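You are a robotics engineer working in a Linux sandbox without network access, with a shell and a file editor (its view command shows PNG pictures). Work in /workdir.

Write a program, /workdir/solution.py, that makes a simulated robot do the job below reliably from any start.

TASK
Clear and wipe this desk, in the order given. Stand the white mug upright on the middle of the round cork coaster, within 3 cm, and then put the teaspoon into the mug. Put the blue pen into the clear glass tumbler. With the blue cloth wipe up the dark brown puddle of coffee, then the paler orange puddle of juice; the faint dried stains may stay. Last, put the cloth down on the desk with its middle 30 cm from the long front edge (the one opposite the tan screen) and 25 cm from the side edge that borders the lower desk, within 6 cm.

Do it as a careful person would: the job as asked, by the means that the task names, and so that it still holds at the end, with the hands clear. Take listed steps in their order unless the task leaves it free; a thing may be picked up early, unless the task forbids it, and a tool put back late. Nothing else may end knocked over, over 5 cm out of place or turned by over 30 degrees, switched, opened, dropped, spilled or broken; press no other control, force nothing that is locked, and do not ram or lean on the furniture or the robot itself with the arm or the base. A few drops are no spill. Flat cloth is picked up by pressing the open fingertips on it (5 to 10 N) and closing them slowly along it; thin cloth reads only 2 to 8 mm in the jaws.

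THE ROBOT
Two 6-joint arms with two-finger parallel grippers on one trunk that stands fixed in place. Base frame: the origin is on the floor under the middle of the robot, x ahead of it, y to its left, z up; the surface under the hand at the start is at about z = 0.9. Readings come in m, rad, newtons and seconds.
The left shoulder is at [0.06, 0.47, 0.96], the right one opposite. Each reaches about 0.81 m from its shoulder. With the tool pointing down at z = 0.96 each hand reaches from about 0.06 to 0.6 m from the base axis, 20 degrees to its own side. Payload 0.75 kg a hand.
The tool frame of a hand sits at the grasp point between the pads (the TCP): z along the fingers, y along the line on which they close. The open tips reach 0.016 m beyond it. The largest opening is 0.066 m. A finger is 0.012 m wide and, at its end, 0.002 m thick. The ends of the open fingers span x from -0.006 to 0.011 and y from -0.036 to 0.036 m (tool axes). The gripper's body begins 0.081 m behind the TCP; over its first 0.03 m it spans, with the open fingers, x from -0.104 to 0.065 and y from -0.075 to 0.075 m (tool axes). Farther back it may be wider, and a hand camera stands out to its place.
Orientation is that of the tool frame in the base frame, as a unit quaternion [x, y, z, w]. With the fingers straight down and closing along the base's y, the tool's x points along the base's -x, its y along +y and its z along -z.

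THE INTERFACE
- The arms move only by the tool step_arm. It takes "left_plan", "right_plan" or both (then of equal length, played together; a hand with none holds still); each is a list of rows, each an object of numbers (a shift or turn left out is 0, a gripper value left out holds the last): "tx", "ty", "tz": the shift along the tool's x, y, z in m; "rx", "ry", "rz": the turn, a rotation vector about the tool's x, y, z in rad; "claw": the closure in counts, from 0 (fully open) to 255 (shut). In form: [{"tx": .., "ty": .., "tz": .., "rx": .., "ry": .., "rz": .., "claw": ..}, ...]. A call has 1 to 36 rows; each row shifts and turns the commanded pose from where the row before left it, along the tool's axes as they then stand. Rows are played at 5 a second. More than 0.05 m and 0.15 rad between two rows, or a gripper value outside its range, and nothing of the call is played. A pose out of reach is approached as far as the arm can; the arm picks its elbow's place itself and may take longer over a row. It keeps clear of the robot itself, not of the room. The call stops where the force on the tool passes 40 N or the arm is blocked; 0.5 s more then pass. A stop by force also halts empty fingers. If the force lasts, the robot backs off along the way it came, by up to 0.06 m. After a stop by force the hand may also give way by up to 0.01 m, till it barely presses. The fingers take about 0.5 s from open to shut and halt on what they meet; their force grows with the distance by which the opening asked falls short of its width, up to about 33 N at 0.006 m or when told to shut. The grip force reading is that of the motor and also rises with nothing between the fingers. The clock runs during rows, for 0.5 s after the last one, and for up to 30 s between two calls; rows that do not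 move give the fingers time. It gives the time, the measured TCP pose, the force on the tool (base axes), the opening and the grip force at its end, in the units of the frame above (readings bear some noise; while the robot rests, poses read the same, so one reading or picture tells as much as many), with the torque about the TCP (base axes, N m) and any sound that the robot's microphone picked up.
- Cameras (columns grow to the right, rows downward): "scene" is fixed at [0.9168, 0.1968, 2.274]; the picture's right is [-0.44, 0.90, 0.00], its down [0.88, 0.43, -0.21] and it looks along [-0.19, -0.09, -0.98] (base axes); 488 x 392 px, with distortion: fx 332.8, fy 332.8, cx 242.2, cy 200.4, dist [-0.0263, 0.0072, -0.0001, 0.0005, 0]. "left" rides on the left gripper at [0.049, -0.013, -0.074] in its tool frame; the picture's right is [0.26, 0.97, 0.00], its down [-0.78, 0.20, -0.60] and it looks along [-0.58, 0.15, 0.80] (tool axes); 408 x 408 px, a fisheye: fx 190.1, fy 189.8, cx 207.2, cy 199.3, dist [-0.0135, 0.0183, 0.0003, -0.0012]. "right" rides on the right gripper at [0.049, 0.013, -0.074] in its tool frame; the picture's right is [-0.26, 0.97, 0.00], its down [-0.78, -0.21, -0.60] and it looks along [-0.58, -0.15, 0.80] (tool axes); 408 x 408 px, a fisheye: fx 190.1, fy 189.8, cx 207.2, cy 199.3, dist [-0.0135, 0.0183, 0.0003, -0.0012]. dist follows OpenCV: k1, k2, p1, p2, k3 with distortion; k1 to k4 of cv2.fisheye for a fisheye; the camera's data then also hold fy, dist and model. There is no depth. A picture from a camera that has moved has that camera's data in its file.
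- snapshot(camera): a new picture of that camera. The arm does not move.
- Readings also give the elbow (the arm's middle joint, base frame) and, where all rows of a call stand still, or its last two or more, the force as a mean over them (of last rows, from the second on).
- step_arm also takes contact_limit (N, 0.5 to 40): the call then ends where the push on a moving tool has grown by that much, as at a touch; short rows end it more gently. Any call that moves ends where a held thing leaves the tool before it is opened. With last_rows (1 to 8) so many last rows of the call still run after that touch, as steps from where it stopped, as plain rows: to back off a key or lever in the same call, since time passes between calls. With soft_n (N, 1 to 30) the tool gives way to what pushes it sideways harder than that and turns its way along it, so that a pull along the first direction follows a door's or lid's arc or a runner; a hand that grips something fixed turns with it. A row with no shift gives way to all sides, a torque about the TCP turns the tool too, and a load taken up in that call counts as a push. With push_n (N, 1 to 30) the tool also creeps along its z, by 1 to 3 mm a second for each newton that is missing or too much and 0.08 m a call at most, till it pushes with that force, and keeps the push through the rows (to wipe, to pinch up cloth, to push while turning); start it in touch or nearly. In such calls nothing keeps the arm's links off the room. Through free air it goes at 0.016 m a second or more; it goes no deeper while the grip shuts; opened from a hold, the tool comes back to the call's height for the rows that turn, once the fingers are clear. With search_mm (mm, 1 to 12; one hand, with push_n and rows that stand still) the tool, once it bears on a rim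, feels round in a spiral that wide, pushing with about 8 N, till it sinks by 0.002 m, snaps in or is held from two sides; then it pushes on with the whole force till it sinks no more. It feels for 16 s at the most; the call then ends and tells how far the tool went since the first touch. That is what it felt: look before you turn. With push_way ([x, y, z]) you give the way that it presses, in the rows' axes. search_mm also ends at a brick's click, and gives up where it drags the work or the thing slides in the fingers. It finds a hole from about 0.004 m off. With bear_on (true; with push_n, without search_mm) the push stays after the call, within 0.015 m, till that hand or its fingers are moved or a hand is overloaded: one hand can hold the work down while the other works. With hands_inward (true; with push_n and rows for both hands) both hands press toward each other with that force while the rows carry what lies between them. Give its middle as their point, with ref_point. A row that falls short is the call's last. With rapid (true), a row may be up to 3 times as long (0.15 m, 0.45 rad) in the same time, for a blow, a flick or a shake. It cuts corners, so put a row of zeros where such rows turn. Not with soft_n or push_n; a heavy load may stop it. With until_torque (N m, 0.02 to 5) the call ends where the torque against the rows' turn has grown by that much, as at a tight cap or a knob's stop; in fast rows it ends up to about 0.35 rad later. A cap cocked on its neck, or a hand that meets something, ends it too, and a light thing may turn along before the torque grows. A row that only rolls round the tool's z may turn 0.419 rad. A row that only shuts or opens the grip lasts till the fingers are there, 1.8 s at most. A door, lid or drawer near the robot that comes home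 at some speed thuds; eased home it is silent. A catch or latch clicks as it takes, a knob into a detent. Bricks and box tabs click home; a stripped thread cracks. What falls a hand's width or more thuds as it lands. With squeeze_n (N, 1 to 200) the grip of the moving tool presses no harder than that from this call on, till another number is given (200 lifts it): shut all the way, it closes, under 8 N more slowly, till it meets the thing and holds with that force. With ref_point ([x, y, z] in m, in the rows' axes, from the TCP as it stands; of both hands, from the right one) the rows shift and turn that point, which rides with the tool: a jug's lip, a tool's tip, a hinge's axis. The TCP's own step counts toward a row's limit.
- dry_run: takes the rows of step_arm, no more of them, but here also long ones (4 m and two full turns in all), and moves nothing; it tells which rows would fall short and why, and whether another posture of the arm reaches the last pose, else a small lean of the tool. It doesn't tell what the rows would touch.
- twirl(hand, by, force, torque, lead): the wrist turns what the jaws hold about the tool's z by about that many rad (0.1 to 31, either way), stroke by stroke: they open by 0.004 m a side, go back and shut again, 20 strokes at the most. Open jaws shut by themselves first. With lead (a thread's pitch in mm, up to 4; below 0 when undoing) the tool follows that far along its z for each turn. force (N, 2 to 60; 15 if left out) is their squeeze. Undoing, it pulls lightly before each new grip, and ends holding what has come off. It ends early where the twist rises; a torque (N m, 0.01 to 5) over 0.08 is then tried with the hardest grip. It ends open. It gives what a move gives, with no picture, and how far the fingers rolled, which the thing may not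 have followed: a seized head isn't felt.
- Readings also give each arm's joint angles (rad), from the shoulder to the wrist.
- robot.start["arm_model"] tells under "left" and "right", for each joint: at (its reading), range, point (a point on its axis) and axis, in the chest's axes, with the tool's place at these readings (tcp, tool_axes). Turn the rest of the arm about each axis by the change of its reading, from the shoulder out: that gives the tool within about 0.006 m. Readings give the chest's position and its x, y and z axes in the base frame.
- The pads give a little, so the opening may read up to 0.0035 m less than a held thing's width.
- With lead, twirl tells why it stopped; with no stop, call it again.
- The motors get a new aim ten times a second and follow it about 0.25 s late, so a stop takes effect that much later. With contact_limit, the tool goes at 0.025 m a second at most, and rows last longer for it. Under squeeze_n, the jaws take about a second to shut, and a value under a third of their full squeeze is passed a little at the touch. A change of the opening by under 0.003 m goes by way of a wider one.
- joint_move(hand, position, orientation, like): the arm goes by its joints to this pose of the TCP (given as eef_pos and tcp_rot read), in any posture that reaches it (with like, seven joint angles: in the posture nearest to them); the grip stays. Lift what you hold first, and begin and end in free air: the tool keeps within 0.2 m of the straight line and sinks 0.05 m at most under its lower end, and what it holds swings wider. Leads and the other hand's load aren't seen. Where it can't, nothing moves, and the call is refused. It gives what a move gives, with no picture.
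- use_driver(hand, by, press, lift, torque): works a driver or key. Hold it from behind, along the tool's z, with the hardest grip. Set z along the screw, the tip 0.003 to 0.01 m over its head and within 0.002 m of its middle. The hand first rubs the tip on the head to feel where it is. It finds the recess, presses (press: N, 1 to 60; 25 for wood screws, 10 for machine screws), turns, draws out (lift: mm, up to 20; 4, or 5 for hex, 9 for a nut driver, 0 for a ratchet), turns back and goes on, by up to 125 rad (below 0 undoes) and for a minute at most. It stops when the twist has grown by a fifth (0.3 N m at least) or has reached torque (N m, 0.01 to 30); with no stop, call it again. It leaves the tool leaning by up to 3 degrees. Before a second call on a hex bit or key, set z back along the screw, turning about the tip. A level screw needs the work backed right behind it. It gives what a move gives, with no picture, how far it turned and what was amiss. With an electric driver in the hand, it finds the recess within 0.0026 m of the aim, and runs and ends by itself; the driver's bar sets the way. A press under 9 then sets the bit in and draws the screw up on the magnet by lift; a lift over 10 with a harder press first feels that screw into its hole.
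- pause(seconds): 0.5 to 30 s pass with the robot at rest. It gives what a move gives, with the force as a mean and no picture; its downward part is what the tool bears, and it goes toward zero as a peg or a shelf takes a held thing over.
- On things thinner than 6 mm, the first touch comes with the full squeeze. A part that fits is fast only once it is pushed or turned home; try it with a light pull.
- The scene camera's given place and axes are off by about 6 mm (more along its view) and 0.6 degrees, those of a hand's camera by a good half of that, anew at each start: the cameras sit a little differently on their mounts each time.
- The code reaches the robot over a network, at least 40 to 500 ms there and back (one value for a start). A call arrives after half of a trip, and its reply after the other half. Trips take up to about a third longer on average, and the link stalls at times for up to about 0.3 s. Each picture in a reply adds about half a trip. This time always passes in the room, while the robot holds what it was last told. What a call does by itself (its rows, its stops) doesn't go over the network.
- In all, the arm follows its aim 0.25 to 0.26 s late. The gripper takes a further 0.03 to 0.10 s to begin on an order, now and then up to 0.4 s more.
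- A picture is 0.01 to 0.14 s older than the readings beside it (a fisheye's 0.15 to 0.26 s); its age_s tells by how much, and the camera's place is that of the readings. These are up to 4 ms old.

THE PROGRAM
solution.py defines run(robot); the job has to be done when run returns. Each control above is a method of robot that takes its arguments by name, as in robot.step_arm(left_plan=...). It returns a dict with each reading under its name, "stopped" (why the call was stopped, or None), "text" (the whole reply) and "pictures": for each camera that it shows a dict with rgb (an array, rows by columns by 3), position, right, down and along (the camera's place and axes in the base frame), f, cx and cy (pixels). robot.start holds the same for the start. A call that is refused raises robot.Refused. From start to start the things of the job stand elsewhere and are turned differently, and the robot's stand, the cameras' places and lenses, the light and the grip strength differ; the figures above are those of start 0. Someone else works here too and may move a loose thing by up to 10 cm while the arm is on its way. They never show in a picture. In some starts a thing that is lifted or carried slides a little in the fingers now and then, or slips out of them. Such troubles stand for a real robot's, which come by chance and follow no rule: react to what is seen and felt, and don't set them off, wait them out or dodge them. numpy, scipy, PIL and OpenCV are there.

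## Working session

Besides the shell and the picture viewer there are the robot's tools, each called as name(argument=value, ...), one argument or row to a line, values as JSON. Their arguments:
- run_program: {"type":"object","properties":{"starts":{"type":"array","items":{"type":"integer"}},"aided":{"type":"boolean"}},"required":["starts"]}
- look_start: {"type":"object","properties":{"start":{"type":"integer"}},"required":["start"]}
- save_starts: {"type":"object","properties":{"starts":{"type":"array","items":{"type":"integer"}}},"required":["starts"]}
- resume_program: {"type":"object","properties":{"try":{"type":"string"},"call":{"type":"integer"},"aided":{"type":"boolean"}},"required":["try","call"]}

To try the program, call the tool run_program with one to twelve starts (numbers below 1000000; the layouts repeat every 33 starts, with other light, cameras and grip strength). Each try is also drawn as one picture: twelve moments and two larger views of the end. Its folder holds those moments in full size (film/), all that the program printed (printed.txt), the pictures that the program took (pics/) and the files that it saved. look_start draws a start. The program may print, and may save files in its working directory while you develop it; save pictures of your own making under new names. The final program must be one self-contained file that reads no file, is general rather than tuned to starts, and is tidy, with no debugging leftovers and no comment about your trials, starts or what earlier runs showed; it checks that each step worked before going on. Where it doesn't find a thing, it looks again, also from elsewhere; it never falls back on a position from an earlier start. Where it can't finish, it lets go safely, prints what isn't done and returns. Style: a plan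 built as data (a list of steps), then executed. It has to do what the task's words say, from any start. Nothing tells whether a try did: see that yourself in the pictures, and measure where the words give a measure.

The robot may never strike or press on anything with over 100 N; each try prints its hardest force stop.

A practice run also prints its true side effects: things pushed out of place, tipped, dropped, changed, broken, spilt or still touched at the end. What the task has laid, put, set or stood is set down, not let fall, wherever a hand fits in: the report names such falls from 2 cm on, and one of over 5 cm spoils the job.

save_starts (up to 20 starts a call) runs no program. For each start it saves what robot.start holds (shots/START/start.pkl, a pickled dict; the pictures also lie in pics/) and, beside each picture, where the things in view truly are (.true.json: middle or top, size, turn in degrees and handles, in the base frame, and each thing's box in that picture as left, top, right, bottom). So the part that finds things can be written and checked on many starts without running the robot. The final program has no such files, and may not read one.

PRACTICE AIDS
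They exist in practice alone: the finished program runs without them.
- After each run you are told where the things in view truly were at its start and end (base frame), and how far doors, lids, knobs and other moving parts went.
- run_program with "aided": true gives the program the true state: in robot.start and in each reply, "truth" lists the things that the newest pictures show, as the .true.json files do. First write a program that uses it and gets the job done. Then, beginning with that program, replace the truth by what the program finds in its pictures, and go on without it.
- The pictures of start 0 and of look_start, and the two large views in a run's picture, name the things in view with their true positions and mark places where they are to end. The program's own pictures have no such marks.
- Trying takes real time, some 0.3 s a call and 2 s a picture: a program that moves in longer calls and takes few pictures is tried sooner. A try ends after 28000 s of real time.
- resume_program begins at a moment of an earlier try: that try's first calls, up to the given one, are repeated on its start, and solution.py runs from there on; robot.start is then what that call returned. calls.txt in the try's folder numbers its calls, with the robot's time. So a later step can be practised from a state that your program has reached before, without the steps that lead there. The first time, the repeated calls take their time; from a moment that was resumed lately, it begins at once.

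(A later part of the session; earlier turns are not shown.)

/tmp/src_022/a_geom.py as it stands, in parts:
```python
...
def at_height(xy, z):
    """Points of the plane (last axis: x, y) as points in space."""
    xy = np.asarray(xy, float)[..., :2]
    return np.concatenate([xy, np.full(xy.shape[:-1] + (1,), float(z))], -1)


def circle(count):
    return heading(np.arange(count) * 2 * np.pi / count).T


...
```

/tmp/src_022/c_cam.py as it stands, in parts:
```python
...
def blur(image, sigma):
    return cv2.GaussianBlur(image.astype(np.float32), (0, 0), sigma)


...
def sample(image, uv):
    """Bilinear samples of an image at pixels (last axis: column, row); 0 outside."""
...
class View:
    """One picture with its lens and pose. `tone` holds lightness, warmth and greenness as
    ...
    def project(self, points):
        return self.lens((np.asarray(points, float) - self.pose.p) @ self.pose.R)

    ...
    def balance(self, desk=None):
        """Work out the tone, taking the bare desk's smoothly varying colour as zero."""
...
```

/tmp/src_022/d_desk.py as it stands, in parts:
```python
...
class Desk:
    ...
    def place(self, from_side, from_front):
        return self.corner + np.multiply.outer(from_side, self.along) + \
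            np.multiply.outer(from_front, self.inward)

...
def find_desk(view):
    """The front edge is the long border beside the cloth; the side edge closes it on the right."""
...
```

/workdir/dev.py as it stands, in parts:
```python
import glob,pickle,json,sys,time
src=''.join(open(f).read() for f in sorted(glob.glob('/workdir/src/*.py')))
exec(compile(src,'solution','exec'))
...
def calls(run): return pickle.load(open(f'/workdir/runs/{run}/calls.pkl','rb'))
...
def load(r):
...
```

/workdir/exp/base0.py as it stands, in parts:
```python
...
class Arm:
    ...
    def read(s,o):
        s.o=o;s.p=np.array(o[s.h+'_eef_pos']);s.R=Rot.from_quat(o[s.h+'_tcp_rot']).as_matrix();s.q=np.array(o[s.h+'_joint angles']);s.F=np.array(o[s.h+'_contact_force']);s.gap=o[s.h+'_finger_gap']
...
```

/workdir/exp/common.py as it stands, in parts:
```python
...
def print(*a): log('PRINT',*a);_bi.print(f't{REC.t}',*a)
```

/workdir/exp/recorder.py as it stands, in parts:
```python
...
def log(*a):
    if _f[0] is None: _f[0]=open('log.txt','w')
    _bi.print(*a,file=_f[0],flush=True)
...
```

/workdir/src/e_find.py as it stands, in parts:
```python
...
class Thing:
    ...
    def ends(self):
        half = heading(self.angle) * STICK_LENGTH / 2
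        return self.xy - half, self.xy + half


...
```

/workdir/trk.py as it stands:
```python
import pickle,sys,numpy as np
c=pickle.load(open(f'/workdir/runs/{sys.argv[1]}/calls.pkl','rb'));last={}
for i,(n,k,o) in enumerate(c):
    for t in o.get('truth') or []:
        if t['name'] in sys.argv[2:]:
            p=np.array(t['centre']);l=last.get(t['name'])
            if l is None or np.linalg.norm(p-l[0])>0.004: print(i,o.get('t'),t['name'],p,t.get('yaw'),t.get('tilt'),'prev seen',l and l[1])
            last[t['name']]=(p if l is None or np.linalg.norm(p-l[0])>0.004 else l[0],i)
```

run_program(
  starts=[166,172,190,196,180,167,184,193,173,188,168,195],
  aided=true,
)

```text
start 166: the program ran to its end; ended at 465 s after 274 calls; force stops 0; side effects: none; picture: runs/023_start166/film.png
truly, at the start (base frame, m): mug middle [0.377, -0.083, 0.947], turned -45.0 degrees; coaster middle [0.53, -0.126, 0.903], turned 25.0 degrees; teaspoon middle [0.48, -0.005, 0.907], turned -140.0 degrees; pen middle [0.649, 0.065, 0.905], turned 76.0 degrees; tumbler middle [0.536, 0.154, 0.946], turned -136.0 degrees; blue microfibre cloth middle [0.372, -0.322, 0.909], its own corners [[0.486, -0.306, 0.903], [0.461, -0.317, 0.925], [0.458, -0.321, 0.928], [0.485, -0.307, 0.901]], 14% lying open; left desk top top [0.891, -0.184, 0.9], turned -135.0 degrees
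truly, at the end (base frame, m): mug middle [0.54, -0.125, 0.953], turned -27.0 degrees; coaster middle [0.532, -0.126, 0.903], turned 26.0 degrees; teaspoon middle [0.544, -0.132, 0.978], turned 157.0 degrees; pen middle [0.537, 0.146, 0.983], turned -119.0 degrees; tumbler middle [0.538, 0.149, 0.946], turned -146.0 degrees; blue microfibre cloth middle [0.5, -0.283, 0.919], its own corners [[0.578, -0.297, 0.903], [0.583, -0.303, 0.913], [0.581, -0.304, 0.915], [0.578, -0.303, 0.902]], 10% lying open; left desk top top [0.891, -0.184, 0.9], turned -135.0 degrees
truly, parts that move: spray bottle trigger turns from 0 (shut) to 20 (open) degrees: -0 at the start, -0 to -0 on the way, -0 at the end
t69.7 While trying to stand the mug on the coaster: the mug does not show where it was
t465.3 The desk is cleared and wiped.
end   #274 t465.3 w2190

start 172: the program ran to its end; ended at 341 s after 178 calls; force stops 0; side effects: none; picture: runs/023_start172/film.png
truly, at the start (base frame, m): mug middle [0.407, -0.205, 0.947], turned -45.0 degrees; coaster middle [0.567, -0.266, 0.903], turned -37.0 degrees; teaspoon middle [0.523, -0.076, 0.907], turned -47.0 degrees; pen middle [0.616, 0.113, 0.905], turned -136.0 degrees; tumbler middle [0.646, 0.045, 0.946], turned -63.0 degrees; blue microfibre cloth middle [0.372, -0.393, 0.909], its own corners [[0.486, -0.376, 0.903], [0.461, -0.388, 0.925], [0.458, -0.391, 0.928], [0.485, -0.378, 0.901]], 14% lying open; left desk top top [0.891, -0.254, 0.9], turned -135.0 degrees
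truly, at the end (base frame, m): mug middle [0.576, -0.27, 0.953], turned -43.0 degrees; coaster middle [0.571, -0.265, 0.903], turned -38.0 degrees; teaspoon middle [0.586, -0.265, 0.977], turned 171.0 degrees; pen middle [0.623, 0.052, 0.979], turned 161.0 degrees; tumbler middle [0.646, 0.045, 0.946], turned -63.0 degrees; blue microfibre cloth middle [0.474, -0.361, 0.918], its own corners [[0.464, -0.426, 0.903], [0.483, -0.442, 0.921], [0.482, -0.441, 0.923], [0.482, -0.414, 0.901]], 11% lying open; left desk top top [0.891, -0.254, 0.9], turned -135.0 degrees
t340.7 The desk is cleared and wiped.
end   #178 t340.7 w2179

start 190: the program ran to its end; ended at 443 s after 248 calls; force stops 0; side effects: none; picture: runs/023_start190/film.png
truly, at the start (base frame, m): mug middle [0.422, -0.012, 0.947], turned -45.0 degrees; coaster middle [0.638, -0.119, 0.903], turned 56.0 degrees; teaspoon middle [0.482, 0.069, 0.907], turned 124.0 degrees; pen middle [0.692, 0.096, 0.905], turned -125.0 degrees; tumbler middle [0.64, 0.229, 0.946], turned 145.0 degrees; blue microfibre cloth middle [0.443, -0.251, 0.909], its own corners [[0.557, -0.235, 0.903], [0.531, -0.246, 0.925], [0.529, -0.25, 0.928], [0.556, -0.237, 0.901]], 14% lying open; left desk top top [0.962, -0.113, 0.9], turned -135.0 degrees
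truly, at the end (base frame, m): mug middle [0.65, -0.123, 0.953], turned -25.0 degrees; coaster middle [0.639, -0.118, 0.903], turned 56.0 degrees; teaspoon middle [0.656, -0.112, 0.977], turned -165.0 degrees; pen middle [0.652, 0.226, 0.969], turned -7.0 degrees; tumbler middle [0.64, 0.229, 0.946], turned 145.0 degrees; blue microfibre cloth middle [0.543, -0.214, 0.918], its own corners [[0.544, -0.282, 0.901], [0.559, -0.299, 0.916], [0.558, -0.297, 0.918], [0.563, -0.265, 0.901]], 11% lying open; left desk top top [0.962, -0.113, 0.9], turned -135.0 degrees
t442.7 The desk is cleared and wiped.
end   #248 t442.7 w2380

start 196: the program ran to its end; ended at 429 s after 260 calls; force stops 0; side effects: none; picture: runs/023_start196/film.png
truly, at the start (base frame, m): mug middle [0.379, -0.099, 0.947], turned -45.0 degrees; coaster middle [0.571, -0.168, 0.903], turned 15.0 degrees; teaspoon middle [0.441, 0.008, 0.907], turned 104.0 degrees; pen middle [0.639, 0.11, 0.905], turned -144.0 degrees; tumbler middle [0.563, 0.147, 0.946], turned 132.0 degrees; blue microfibre cloth middle [0.372, -0.322, 0.909], its own corners [[0.486, -0.306, 0.903], [0.461, -0.317, 0.925], [0.458, -0.321, 0.928], [0.485, -0.307, 0.901]], 14% lying open; left desk top top [0.891, -0.184, 0.9], turned -135.0 degrees
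truly, at the end (base frame, m): mug middle [0.583, -0.172, 0.953], turned -24.0 degrees; coaster middle [0.576, -0.165, 0.903], turned 16.0 degrees; teaspoon middle [0.589, -0.173, 0.978], turned 168.0 degrees; pen middle [0.531, 0.153, 0.978], turned 150.0 degrees; tumbler middle [0.557, 0.144, 0.946], turned 133.0 degrees; blue microfibre cloth middle [0.484, -0.294, 0.918], its own corners [[0.493, -0.382, 0.903], [0.516, -0.364, 0.916], [0.518, -0.362, 0.921], [0.499, -0.378, 0.901]], 11% lying open; left desk top top [0.891, -0.184, 0.9], turned -135.0 degrees
t428.9 The desk is cleared and wiped.
end   #260 t428.9 w2403

start 180: the program ran to its end; ended at 395 s after 210 calls; force stops 0; side effects: none; picture: runs/023_start180/film.png
truly, at the start (base frame, m): mug middle [0.417, -0.059, 0.947], turned -45.0 degrees; coaster middle [0.591, -0.206, 0.903], turned -2.0 degrees; teaspoon middle [0.491, 0.066, 0.907], turned 68.0 degrees; pen middle [0.614, 0.023, 0.905], turned 91.0 degrees; tumbler middle [0.648, 0.164, 0.946], turned 117.0 degrees; blue microfibre cloth middle [0.372, -0.322, 0.909], its own corners [[0.486, -0.306, 0.903], [0.461, -0.317, 0.925], [0.458, -0.321, 0.928], [0.485, -0.307, 0.901]], 14% lying open; left desk top top [0.891, -0.184, 0.9], turned -135.0 degrees
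truly, at the end (base frame, m): mug middle [0.592, -0.218, 0.953], turned -47.0 degrees; coaster middle [0.592, -0.206, 0.903], turned -2.0 degrees; teaspoon middle [0.602, -0.202, 0.977], turned -172.0 degrees; pen middle [0.627, 0.182, 0.98], turned 132.0 degrees; tumbler middle [0.648, 0.164, 0.946], turned 117.0 degrees; blue microfibre cloth middle [0.489, -0.286, 0.921], its own corners [[0.467, -0.358, 0.901], [0.504, -0.373, 0.923], [0.505, -0.369, 0.926], [0.503, -0.346, 0.901]], 10% lying open; left desk top top [0.891, -0.184, 0.9], turned -135.0 degrees
t394.4 The desk is cleared and wiped.
end   #210 t394.4 w2656

start 167: the program ran to its end; ended at 628 s after 515 calls; force stops 2, the hardest at 40 N; side effects: none; picture: runs/023_start167/film.png
truly, at the start (base frame, m): mug middle [0.479, 0.017, 0.947], turned -45.0 degrees; coaster middle [0.653, -0.032, 0.903], turned -149.0 degrees; teaspoon middle [0.551, 0.087, 0.907], turned 119.0 degrees; pen middle [0.638, 0.14, 0.905], turned -40.0 degrees; tumbler middle [0.718, 0.232, 0.946], turned -57.0 degrees; blue microfibre cloth middle [0.443, -0.251, 0.909], its own corners [[0.557, -0.235, 0.903], [0.531, -0.246, 0.925], [0.529, -0.25, 0.928], [0.556, -0.237, 0.901]], 14% lying open; left desk top top [0.962, -0.113, 0.9], turned -135.0 degrees
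truly, at the end (base frame, m): mug middle [0.666, -0.03, 0.953], turned 42.0 degrees; coaster middle [0.654, -0.033, 0.903], turned -144.0 degrees; teaspoon middle [0.67, -0.027, 0.977], turned -151.0 degrees; pen middle [0.707, 0.236, 0.969], turned -36.0 degrees; tumbler middle [0.718, 0.232, 0.946], turned -57.0 degrees; blue microfibre cloth middle [0.559, -0.208, 0.919], its own corners [[0.634, -0.236, 0.905], [0.643, -0.235, 0.915], [0.64, -0.236, 0.917], [0.631, -0.233, 0.904]], 11% lying open; left desk top top [0.962, -0.113, 0.9], turned -135.0 degrees
t299.6 While trying to put the teaspoon into the mug: the left arm stopped: stopped in row 9 (left hand): the held thing left the tool; the commanded pose is now the measured one
t627.8 The desk is cleared and wiped.
end   #515 t627.8 w2657

start 184: the program ran to its end; ended at 462 s after 248 calls; force stops 0; side effects: none; picture: runs/023_start184/film.png
truly, at the start (base frame, m): mug middle [0.366, -0.056, 0.947], turned -45.0 degrees; coaster middle [0.564, -0.163, 0.903], turned -122.0 degrees; teaspoon middle [0.477, -0.006, 0.907], turned 118.0 degrees; pen middle [0.585, 0.063, 0.905], turned -32.0 degrees; tumbler middle [0.682, 0.098, 0.946], turned -104.0 degrees; blue microfibre cloth middle [0.372, -0.322, 0.909], its own corners [[0.486, -0.306, 0.903], [0.461, -0.317, 0.925], [0.458, -0.321, 0.928], [0.485, -0.307, 0.901]], 14% lying open; left desk top top [0.891, -0.184, 0.9], turned -135.0 degrees
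truly, at the end (base frame, m): mug middle [0.573, -0.173, 0.953], turned -43.0 degrees; coaster middle [0.569, -0.161, 0.903], turned -121.0 degrees; teaspoon middle [0.584, -0.168, 0.978], turned 145.0 degrees; pen middle [0.675, 0.106, 0.969], turned -38.0 degrees; tumbler middle [0.682, 0.098, 0.946], turned -104.0 degrees; blue microfibre cloth middle [0.507, -0.304, 0.92], its own corners [[0.614, -0.291, 0.901], [0.591, -0.298, 0.928], [0.588, -0.299, 0.931], [0.578, -0.273, 0.901]], 11% lying open; left desk top top [0.891, -0.184, 0.9], turned -135.0 degrees
t165.9 While trying to put the teaspoon into the mug: the spoon does not show where it was
t461.9 The desk is cleared and wiped.
end   #248 t461.9 w2732

start 193: the program ran to its end; ended at 316 s after 197 calls; force stops 0; side effects: none; picture: runs/023_start193/film.png
truly, at the start (base frame, m): mug middle [0.44, -0.078, 0.947], turned -45.0 degrees; coaster middle [0.511, -0.189, 0.903], turned -52.0 degrees; teaspoon middle [0.528, -0.021, 0.907], turned -51.0 degrees; pen middle [0.591, -0.014, 0.905], turned 134.0 degrees; tumbler middle [0.685, 0.176, 0.946], turned 169.0 degrees; blue microfibre cloth middle [0.372, -0.322, 0.909], its own corners [[0.486, -0.306, 0.903], [0.461, -0.317, 0.925], [0.458, -0.321, 0.928], [0.485, -0.307, 0.901]], 14% lying open; left desk top top [0.891, -0.184, 0.9], turned -135.0 degrees
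truly, at the end (base frame, m): mug middle [0.522, -0.189, 0.953], turned -2.0 degrees; coaster middle [0.513, -0.187, 0.903], turned -52.0 degrees; teaspoon middle [0.524, -0.201, 0.977], turned 145.0 degrees; pen middle [0.678, 0.186, 0.969], turned 119.0 degrees; tumbler middle [0.685, 0.176, 0.946], turned 169.0 degrees; blue microfibre cloth middle [0.486, -0.31, 0.918], its own corners [[0.537, -0.368, 0.901], [0.541, -0.361, 0.913], [0.542, -0.361, 0.916], [0.548, -0.333, 0.901]], 10% lying open; left desk top top [0.891, -0.184, 0.9], turned -135.0 degrees
t316.0 The desk is cleared and wiped.
end   #197 t316.0 w2075

start 173: the program ran to its end; ended at 410 s after 208 calls; force stops 0; side effects: none; picture: runs/023_start173/film.png
truly, at the start (base frame, m): mug middle [0.346, -0.076, 0.947], turned -45.0 degrees; coaster middle [0.542, -0.168, 0.903], turned -75.0 degrees; teaspoon middle [0.439, 0.018, 0.907], turned 171.0 degrees; pen middle [0.6, -0.008, 0.905], turned 129.0 degrees; tumbler middle [0.625, 0.195, 0.946], turned 177.0 degrees; blue microfibre cloth middle [0.372, -0.322, 0.909], its own corners [[0.486, -0.306, 0.903], [0.461, -0.317, 0.925], [0.458, -0.321, 0.928], [0.485, -0.307, 0.901]], 14% lying open; left desk top top [0.891, -0.184, 0.9], turned -135.0 degrees
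truly, at the end (base frame, m): mug middle [0.551, -0.173, 0.953], turned -44.0 degrees; coaster middle [0.545, -0.166, 0.903], turned -74.0 degrees; teaspoon middle [0.558, -0.172, 0.977], turned 148.0 degrees; pen middle [0.635, 0.187, 0.969], turned -27.0 degrees; tumbler middle [0.625, 0.195, 0.946], turned 177.0 degrees; blue microfibre cloth middle [0.488, -0.289, 0.917], its own corners [[0.547, -0.357, 0.903], [0.549, -0.343, 0.923], [0.546, -0.344, 0.925], [0.542, -0.357, 0.902]], 11% lying open; left desk top top [0.891, -0.184, 0.9], turned -135.0 degrees
t409.3 The desk is cleared and wiped.
end   #208 t409.3 w2543

start 188: the program ran to its end; ended at 292 s after 172 calls; force stops 0; side effects: none; picture: runs/023_start188/film.png
truly, at the start (base frame, m): mug middle [0.416, -0.049, 0.947], turned -45.0 degrees; coaster middle [0.527, -0.166, 0.903], turned -4.0 degrees; teaspoon middle [0.453, 0.014, 0.907], turned -45.0 degrees; pen middle [0.632, 0.083, 0.905], turned 141.0 degrees; tumbler middle [0.631, 0.209, 0.946], turned 12.0 degrees; blue microfibre cloth middle [0.372, -0.322, 0.909], its own corners [[0.486, -0.306, 0.903], [0.461, -0.317, 0.925], [0.458, -0.321, 0.928], [0.485, -0.307, 0.901]], 14% lying open; left desk top top [0.891, -0.184, 0.9], turned -135.0 degrees
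truly, at the end (base frame, m): mug middle [0.536, -0.172, 0.953], turned -33.0 degrees; coaster middle [0.53, -0.163, 0.903], turned -4.0 degrees; teaspoon middle [0.545, -0.151, 0.979], turned 177.0 degrees; pen middle [0.641, 0.215, 0.97], turned 21.0 degrees; tumbler middle [0.631, 0.209, 0.946], turned 12.0 degrees; blue microfibre cloth middle [0.472, -0.287, 0.918], its own corners [[0.48, -0.357, 0.901], [0.51, -0.365, 0.919], [0.511, -0.363, 0.922], [0.512, -0.328, 0.902]], 11% lying open; left desk top top [0.891, -0.184, 0.9], turned -135.0 degrees
t106.8 While trying to put the teaspoon into the mug: the spoon does not show where it was
t292.4 The desk is cleared and wiped.
end   #172 t292.4 w2221

start 168: the program ran to its end; ended at 310 s after 189 calls; force stops 0; side effects: none; picture: runs/023_start168/film.png
truly, at the start (base frame, m): mug middle [0.38, -0.126, 0.947], turned -45.0 degrees; coaster middle [0.564, -0.206, 0.903], turned 40.0 degrees; teaspoon middle [0.475, -0.066, 0.907], turned 128.0 degrees; pen middle [0.569, -0.076, 0.905], turned -41.0 degrees; tumbler middle [0.669, 0.068, 0.946], turned 50.0 degrees; blue microfibre cloth middle [0.372, -0.393, 0.909], its own corners [[0.486, -0.377, 0.903], [0.461, -0.388, 0.925], [0.458, -0.392, 0.928], [0.485, -0.378, 0.901]], 14% lying open; left desk top top [0.891, -0.255, 0.9], turned -135.0 degrees
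truly, at the end (base frame, m): mug middle [0.567, -0.215, 0.953], turned -31.0 degrees; coaster middle [0.567, -0.204, 0.903], turned 41.0 degrees; teaspoon middle [0.564, -0.225, 0.977], turned 140.0 degrees; pen middle [0.662, 0.076, 0.969], turned -53.0 degrees; tumbler middle [0.669, 0.068, 0.946], turned 50.0 degrees; blue microfibre cloth middle [0.486, -0.362, 0.917], its own corners [[0.551, -0.402, 0.903], [0.568, -0.386, 0.918], [0.567, -0.385, 0.921], [0.543, -0.399, 0.901]], 11% lying open; left desk top top [0.891, -0.255, 0.9], turned -135.0 degrees
t309.9 The desk is cleared and wiped.
end   #189 t309.9 w2236

start 195: the program ran to its end; ended at 424 s after 241 calls; force stops 0; side effects: none; picture: runs/023_start195/film.png
truly, at the start (base frame, m): mug middle [0.364, -0.128, 0.947], turned -45.0 degrees; coaster middle [0.607, -0.203, 0.903], turned 123.0 degrees; teaspoon middle [0.46, -0.092, 0.907], turned 128.0 degrees; pen middle [0.598, 0.095, 0.905], turned 41.0 degrees; tumbler middle [0.623, 0.008, 0.946], turned 90.0 degrees; blue microfibre cloth middle [0.372, -0.393, 0.909], its own corners [[0.486, -0.377, 0.903], [0.461, -0.388, 0.925], [0.458, -0.392, 0.928], [0.485, -0.378, 0.901]], 14% lying open; left desk top top [0.891, -0.255, 0.9], turned -135.0 degrees
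truly, at the end (base frame, m): mug middle [0.617, -0.209, 0.953], turned -29.0 degrees; coaster middle [0.609, -0.202, 0.903], turned 123.0 degrees; teaspoon middle [0.619, -0.204, 0.976], turned 143.0 degrees; pen middle [0.63, -0.002, 0.969], turned 154.0 degrees; tumbler middle [0.623, 0.008, 0.946], turned 90.0 degrees; blue microfibre cloth middle [0.489, -0.35, 0.918], its own corners [[0.541, -0.386, 0.901], [0.565, -0.384, 0.921], [0.564, -0.383, 0.923], [0.561, -0.338, 0.905]], 11% lying open; left desk top top [0.891, -0.255, 0.9], turned -135.0 degrees
t136.1 While trying to put the teaspoon into the mug: the spoon is not in the hand
t164.7 While trying to put the teaspoon into the mug: the right arm stopped: stopped in row 9 (right hand): the held thing left the tool; the commanded pose is now the measured one
t193.8 While trying to put the teaspoon into the mug: the spoon is not in the hand
t424.2 The desk is cleared and wiped.
end   #241 t424.2 w2172
```

View /workdir/runs/023_start166/film.png

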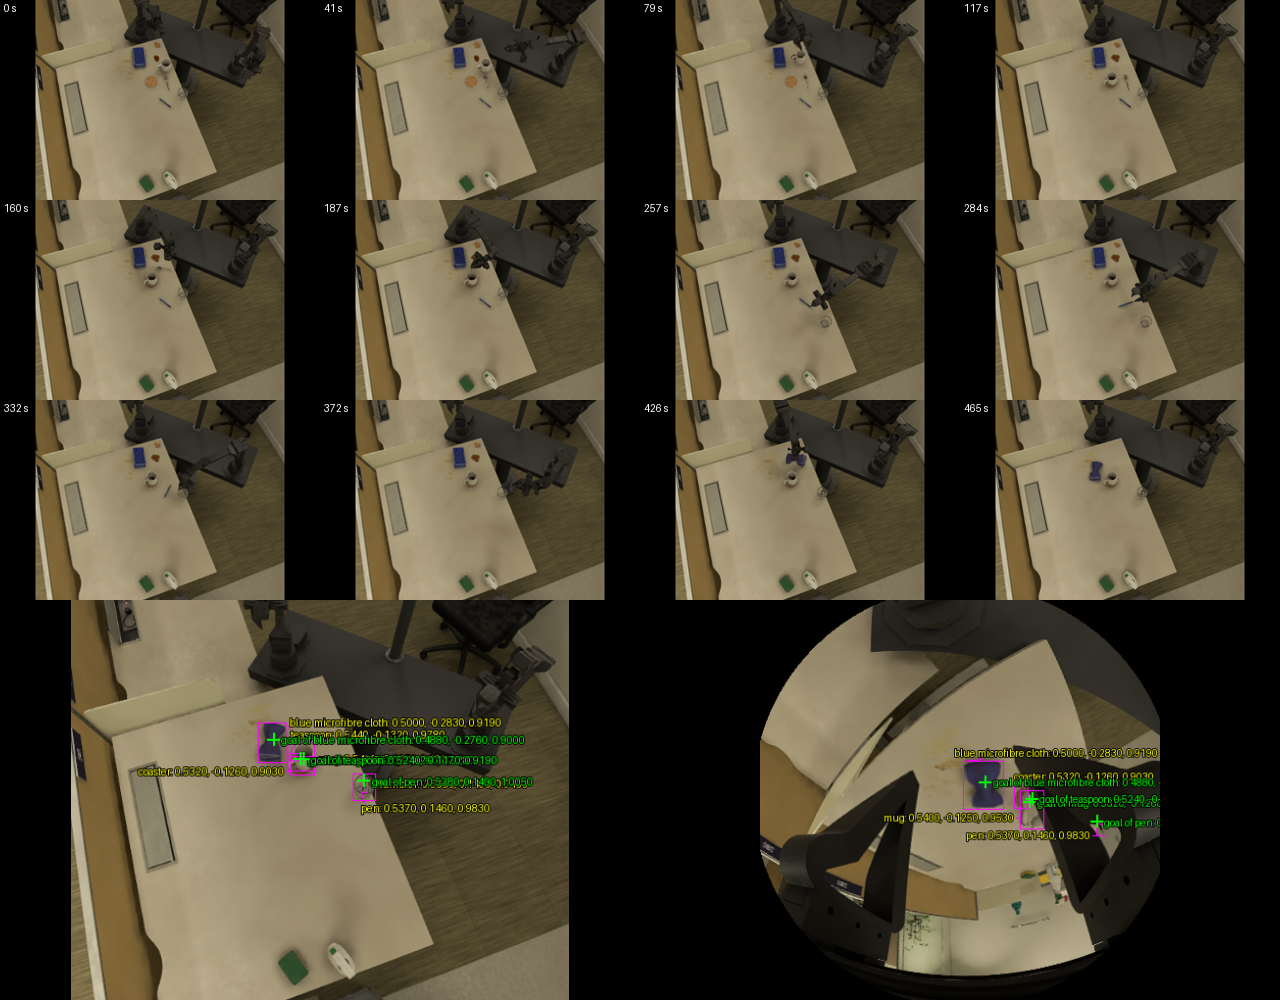

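```bash
cd /workdir && ls runs/023_start166 runs/023_start166/film | head -40; python - <<'E'
import pickle
for s in (166,172,196,180,190):
    c=pickle.load(open(f'/workdir/runs/023_start{s}/calls.pkl','rb'))
    print(type(c[-1]), list(c[-1].keys()) if isinstance(c[-1],dict) else len(c[-1]))
    break
E
python trk.py 023_start166 pen | tail -5
```

```text
runs/023_start166:
calls.pkl
calls.txt
film
film.png
log.txt
pics
printed.txt
solution.py
views.pkl

runs/023_start166/film:
00_0s.png
01_41s.png
02_79s.png
03_117s.png
04_160s.png
05_187s.png
06_257s.png
07_284s.png
08_332s.png
09_372s.png
10_426s.png
11_465s.png
<class 'tuple'> 3
225 370.2 pen [0.525 0.244 1.161] 148.0 91 prev seen 224
227 372.3 pen [0.532 0.198 1.121] -176.0 90 prev seen 226
229 374.5 pen [0.537 0.149 1.084] 166.0 90 prev seen 228
232 377.9 pen [0.539 0.147 0.992] 148.0 90 prev seen 231
233 379.5 pen [0.538 0.146 0.983] -8.0 90 prev seen 232
```

```bash
cd /workdir && cat > ends.py <<'E'
"""python ends.py RUN : montage of first/last film frames round the work area"""
import sys,glob,cv2,numpy as np
tiles=[]
for d in sorted(glob.glob(f'/workdir/runs/{sys.argv[1]}_start*')):
    f=sorted(glob.glob(d+'/film/*.png'));a,b=cv2.imread(f[0]),cv2.imread(f[-1])
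    x=a.astype(float);m=cv2.blur(((x[...,0]-x[...,2]>20)).astype(np.float32),(21,21));m[:,:100]=0
    cy,cx=np.unravel_index(m.argmax(),m.shape);y0,x0=max(cy-50,0),max(cx-35,0)
    t=np.hstack([cv2.resize(i[y0:y0+165,x0:x0+130],None,fx=s,fy=s,interpolation=cv2.INTER_CUBIC) for i,s in ((b,2.4),)])
    t=np.clip(t*(215/np.percentile(t,90)),0,255).astype(np.uint8)
    cv2.putText(t,d.split('start')[1],(4,385),0,0.7,(0,0,255),2);tiles.append(t)
while len(tiles)%4: tiles.append(tiles[0]*0)
cv2.imwrite('/tmp/ends.png',np.vstack([np.hstack(tiles[i:i+4]) for i in range(0,len(tiles),4)]))
E
python ends.py 023
```

```text
(no output)
```

View /tmp/ends.png

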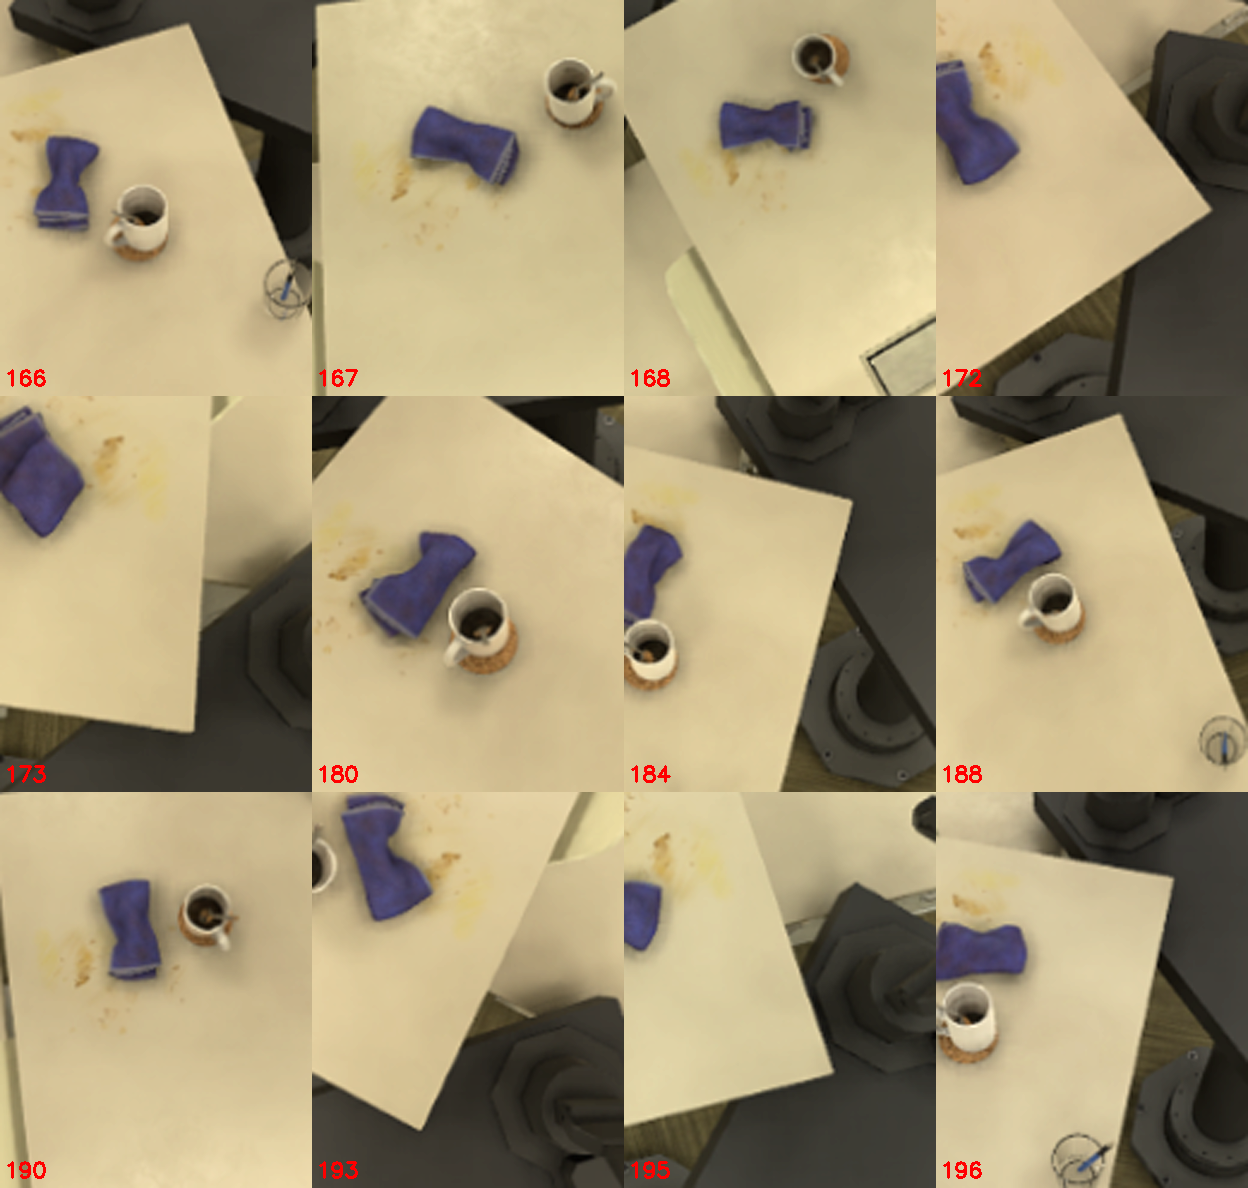

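```bash
cd /workdir && ls runs/023_start167/pics | head -5; cat runs/023_start167/pics/$(ls runs/023_start167/pics | grep scene.json | head -1) | head -c 600; sed -n 1,75p src/c_cam.py
```

```text
000_left.json
000_left.png
000_right.json
000_right.png
000_scene.json
{"position": [0.9841, -0.4257, 2.1293], "right": [0.7862, 0.6179, 0.0], "down": [0.5913, -0.7524, -0.2904], "along": [-0.1794, 0.2283, -0.9569], "f": 316.4, "cx": 242.2, "cy": 200.4, "fy": 316.3, "dist": [-0.0263, 0.0072, -0.0001, 0.0005, 0], "model": "radial", "age_s": 0.036}# ---------------------------------------------------------------------------------------------
# Pictures
# ---------------------------------------------------------------------------------------------
def blur(image, sigma):
    return cv2.GaussianBlur(image.astype(np.float32), (0, 0), sigma)


def blur_within(image, weight, sigma, floor=1e-3):
    """Blur that takes in only the weighted pixels."""
    weight = weight.astype(np.float32)
    if image.ndim == 3:
        return blur(image * weight[..., None], sigma) / (blur(weight, sigma)[..., None] + floor)
    return blur(image * weight, sigma) / (blur(weight, sigma) + floor)


def disc(radius):
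    size = 2 * max(int(round(radius)), 1) + 1
    return cv2.getStructuringElement(cv2.MORPH_ELLIPSE, (size, size))


def morph(mask, operation, radius):
    return cv2.morphologyEx(mask.astype(np.uint8), operation, disc(radius)) > 0


def sample(image, uv):
    """Bilinear samples of an image at pixels (last axis: column, row); 0 outside."""
    flat = np.asarray(uv, np.float32).reshape(-1, 2)
    padded = np.resize(flat, (-(-len(flat) // 512), 512, 2))
    values = cv2.remap(image.astype(np.float32, copy=False), padded, None, cv2.INTER_LINEAR)
    return values.reshape((-1,) + image.shape[2:])[:len(flat)].reshape(
        np.shape(uv)[:-1] + image.shape[2:])


class Grid:
    """A square-celled map of a level plane: columns run along x, rows along y."""

    def __init__(self, low, high, cell):
        self.low, self.cell = np.asarray(low, float), cell
        xs, ys = (np.arange(a, b, cell) for a, b in zip(low, high))
        self.xy = np.stack(np.meshgrid(xs, ys), -1)

    @classmethod
    def around(cls, centre, reach, cell):
        return cls(np.asarray(centre)[:2] - reach, np.asarray(centre)[:2] + reach, cell)

    def index(self, xy):
        return (np.asarray(xy) - self.low) / self.cell

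    def distance(self, xy):
        return np.linalg.norm(self.xy - xy, axis=-1)

    def fill(self, outline):
        hull = cv2.convexHull(self.index(outline).round().astype(np.int32))
        return cv2.fillConvexPoly(np.zeros(self.xy.shape[:2], np.uint8), hull, 1) > 0

    def peak(self, score):
        at = np.unravel_index(np.argmax(score), score.shape)
        return self.xy[at].copy(), float(score[at])


class View:
    """One picture with its lens and pose. `tone` holds lightness, warmth and greenness as
    logarithms relative to the bare desk; `seen` is false where the robot hides the room."""

    def __init__(self, picture):
        self.rgb = np.asarray(picture["rgb"])
        u, _, vt = np.linalg.svd(np.array([picture[k] for k in ("right", "down", "along")]).T)
        self.pose = Pose(np.array(picture["position"], float), u @ vt)
        self.focal = np.array([picture["f"], picture.get("fy", picture["f"])])
        self.centre = np.array([picture["cx"], picture["cy"]])
        self.dist = np.array(list(picture.get("dist", [])) + [0.0] * 5)
        self.fisheye = picture.get("model") == "fisheye"
        rows, columns = self.rgb.shape[:2]
        self.pixels = np.stack(np.meshgrid(np.arange(columns), np.arange(rows)), -1).astype(float)
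        self.seen = np.ones((rows, columns), bool)
```

```bash
cd /workdir && cat > ends.py <<'E'
"""python ends.py RUN : first/last film frames rectified to desk coordinates; green ring = 6 cm round the cloth's goal"""
import sys,glob,json
exec(''.join(open(f).read() for f in sorted(glob.glob('/workdir/src/*.py'))))
tiles=[]
for d in sorted(glob.glob(f'/workdir/runs/{sys.argv[1]}_start*')):
    f=sorted(glob.glob(d+'/film/*.png'));cam=json.load(open(d+'/pics/000_scene.json'))
    a,b=(View(cam|{'rgb':cv2.imread(x)[...,::-1]}) for x in (f[0],f[-1]))
    D=find_desk(b.balance(None))
    if not (D and D.corner_seen): D=find_desk(a.balance(None))
    s,fr=np.meshgrid(np.arange(-0.02,0.82,0.002),np.arange(-0.05,0.43,0.002));P=at_height(D.place(s,fr),0.9)
    t=sample(b.rgb,b.project(P));t=np.ascontiguousarray(np.clip(t*(215/np.percentile(t,90)),0,255).astype(np.uint8)[...,::-1])
    u=sample(a.rgb,a.project(P[::3,:200:3]));t[-u.shape[0]:,-u.shape[1]:]=np.clip(u*(215/np.percentile(u,90)),0,255)[...,::-1]
    cv2.circle(t,(135,175),30,(0,200,0),1);cv2.putText(t,d.split('start')[1],(220,232),0,0.6,(0,0,255),2);tiles.append(t)
while len(tiles)%3: tiles.append(tiles[0]*0)
cv2.imwrite('/tmp/ends.png',np.vstack([np.hstack(tiles[i:i+3]) for i in range(0,len(tiles),3)]))
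E
python ends.py 023
```

```text
(no output)
```

View /tmp/ends.png

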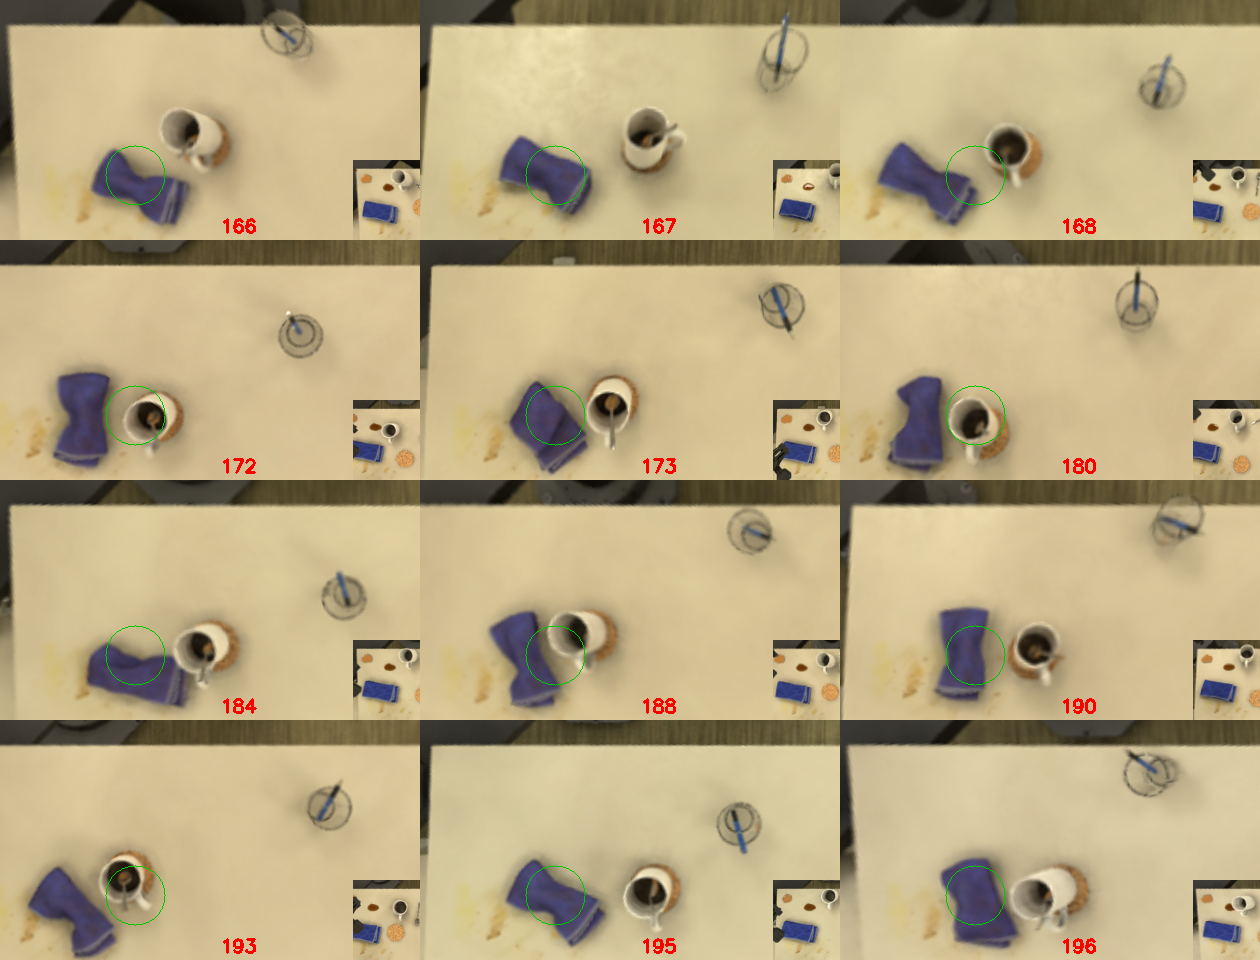

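```bash
cd /workdir && for d in runs/02[0-3]_*; do echo -n "$(basename $d | sed 's/start//'):$(grep -h '^X' $d/log.txt | tail -1 | grep -o 'corner_seen=[A-Z]' | cut -d= -f2) "; done; echo; sed -n 75,160p src/c_cam.py
```

```text
020_106:T 020_66:T 020_67:T 020_68:T 020_69:T 020_70:T 020_71:T 020_72:T 020_74:T 020_75:T 020_76:T 020_77:T 021_100:T 021_109:T 021_68:T 021_71:T 021_78:T 021_79:T 021_80:T 021_82:T 021_86:T 021_87:T 021_91:T 021_93:T 022_132:T 022_133:T 022_134:T 022_137:T 022_139:T 022_142:T 022_145:T 022_148:T 022_152:T 022_153:T 022_157:T 022_159:T 023_166:T 023_167:T 023_168:T 023_172:T 023_173:T 023_180:T 023_184:T 023_188:T 023_190:T 023_193:T 023_195:T 023_196:T 
        self.seen = np.ones((rows, columns), bool)
        if self.fisheye:
            lit = morph(self.rgb.max(-1) > 12, cv2.MORPH_OPEN, 2)
            radius = np.linalg.norm(self.pixels - self.centre, axis=-1)
            self.seen = radius < radius[lit].max() - 6
        r, g, b = np.moveaxis(np.log(self.rgb.astype(np.float32) + 10), -1, 0)
        self.colour = np.dstack([0.3 * r + 0.55 * g + 0.15 * b, r - b, g - (r + b) / 2])
        self.tone = self.rays = None

    def lens(self, points):
        x, y, z = np.moveaxis(points, -1, 0)
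        k = self.dist
        if self.fisheye:
            r = np.hypot(x, y) + 1e-12
            angle = np.arctan2(r, z)
            a2 = np.minimum(angle ** 2, 2.0)
            gain = angle * (1 + a2 * (k[0] + a2 * (k[1] + a2 * (k[2] + a2 * k[3])))) / r
            return np.stack([x * gain, y * gain], -1) * self.focal + self.centre
        z = np.maximum(z, 1e-3)
        x, y = x / z, y / z
        r2 = np.minimum(x * x + y * y, 2.0)
        gain = 1 + r2 * (k[0] + r2 * (k[1] + r2 * k[4]))
        return np.stack([x * gain + 2 * k[2] * x * y + k[3] * (r2 + 2 * x * x),
                         y * gain + 2 * k[3] * x * y + k[2] * (r2 + 2 * y * y)],
                        -1) * self.focal + self.centre

    def project(self, points):
        return self.lens((np.asarray(points, float) - self.pose.p) @ self.pose.R)

    def own_rays(self, uv):
        """Unit rays through pixels, in the camera's own axes."""
        wanted = (np.asarray(uv, float) - self.centre) / self.focal
        flat = wanted.copy()
        for _ in range(5):
            r = np.linalg.norm(flat, axis=-1, keepdims=True) + 1e-12
            angle = r if self.fisheye else np.arctan(r)
            rays = np.concatenate([flat / r * np.sin(angle), np.cos(angle)], -1)
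            flat = flat + wanted - (self.lens(rays) - self.centre) / self.focal
        return rays

    def on_plane(self, uv=None, z=DESK_Z):
        """Where pixels (all of them, if none are given) look at a level plane."""
        if uv is None and self.rays is None:
            self.rays = self.own_rays(self.pixels)
        rays = (self.rays if uv is None else self.own_rays(uv)) @ self.pose.R.T
        reach = (z - self.pose.p[2]) / np.minimum(rays[..., 2:], -1e-3)
        return self.pose.p[:2] + rays[..., :2] * reach

    def at(self, points, image=None):
        """An image's values (the tone, if none is given) at points, and which of them show."""
        uv = self.project(points)
        return sample(self.tone if image is None else image, uv), sample(self.seen, uv) > 0.99

    def top(self, grid, z=DESK_Z, image=None):
        return self.at(at_height(grid.xy, z), image)

    def grain(self, point):
        """About how many metres a pixel spans there."""
        return norm(point - self.pose.p) / self.focal[0]

    def outline_of(self, points):
        """The pixels within the convex outline of these points."""
        hull = cv2.convexHull(self.project(points).round().astype(np.int32))
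        return cv2.fillConvexPoly(np.zeros(self.seen.shape, np.uint8), hull, 1) > 0

    def hide(self, points, margin):
        self.seen &= ~morph(self.outline_of(points), cv2.MORPH_DILATE, margin)

    def balance(self, desk=None):
        """Work out the tone, taking the bare desk's smoothly varying colour as zero."""
        small = cv2.blur(self.colour, (3, 3))[::4, ::4]
        xy = self.on_plane(self.pixels[::4, ::4])
        usable = self.seen[::4, ::4] & (np.linalg.norm(xy - (0.45, 0), axis=-1) < 1.1)
        if desk is not None and (usable & (desk.inset(xy) > 0.02)).sum() > 100:
            usable &= desk.inset(xy) > 0.02
        light = usable & (small[..., 0] > np.percentile(small[usable, 0], 85) - 0.3)
        bare = np.zeros_like(small) + np.median(small[light], axis=0)
        for sigma, slack in ((30, 0.3), (12, 0.2), (6, 0.12), (4, 0.09)):
            off = small - bare
            plain = usable & (np.abs(off[..., 0]) < slack) & \
                (np.hypot(off[..., 1], off[..., 2]) < 0.03 + 0.15 * slack)
            bare += blur_within(off, plain, sigma, 0.03)
        self.tone = self.colour - sample(np.pad(bare, ((0, 1), (0, 1), (0, 0)), "edge"),
                                         self.pixels / 4)
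        return self
```

```bash
cd /workdir && cat > /tmp/t.py <<'E'
import sys,glob,json
exec(''.join(open(f).read() for f in sorted(glob.glob('/workdir/src/*.py'))))
for s in (168,172,180,188,193,166):
    d=f'/workdir/runs/023_start{s}'
    f=sorted(glob.glob(d+'/film/*.png'));cam=json.load(open(d+'/pics/000_scene.json'))
    print(s,[ (lambda D:D and (D.corner.round(3),D.corner_seen))(find_desk(View(cam|{'rgb':cv2.imread(x)[...,::-1]}).balance(None))) for x in (f[0],f[3],f[-1])],[l for l in open(d+'/log.txt') if l[0]=='X'][-1].split('Desk')[1][:45])
E
python /tmp/t.py
```

```text
168 [(array([ 0.513, -0.173]), True), (array([ 0.444, -0.24 ]), False), None] (corner=array([ 0.1033, -0.3085]), along=arra
172 [(array([-0.125, -0.307]), True), (array([ 0.009, -0.176]), True), None] (corner=array([ 0.0984, -0.3097]), along=arra
180 [(array([0.225, 0.112]), True), (array([0.161, 0.051]), True), None] (corner=array([ 0.0993, -0.2389]), along=arra
188 [(array([-0.016,  0.132]), True), (array([-0.044,  0.1  ]), True), None] (corner=array([ 0.1052, -0.2361]), along=arra
193 [(array([ 0.06 , -0.418]), True), (array([-0.008, -0.484]), True), None] (corner=array([ 0.0993, -0.2375]), along=arra
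166 [(array([-0.036,  0.09 ]), True), (array([-0.036,  0.089]), True), None] (corner=array([ 0.0987, -0.238 ]), along=arra
```

```bash
cd /workdir && python -c "
import cv2,glob,numpy as np
d='runs/023_start168';a=cv2.imread(d+'/film/00_0s.png');b=cv2.imread(d+'/pics/000_scene.png');print(a.shape,b.shape);print(sorted(glob.glob(d+'/pics/*scene.png'))[-3:],len(glob.glob(d+'/pics/*.png')))
"
```

```text
(400, 640, 3) (392, 488, 3)
['runs/023_start168/pics/201_scene.png', 'runs/023_start168/pics/210_scene.png', 'runs/023_start168/pics/218_scene.png'] 72
```

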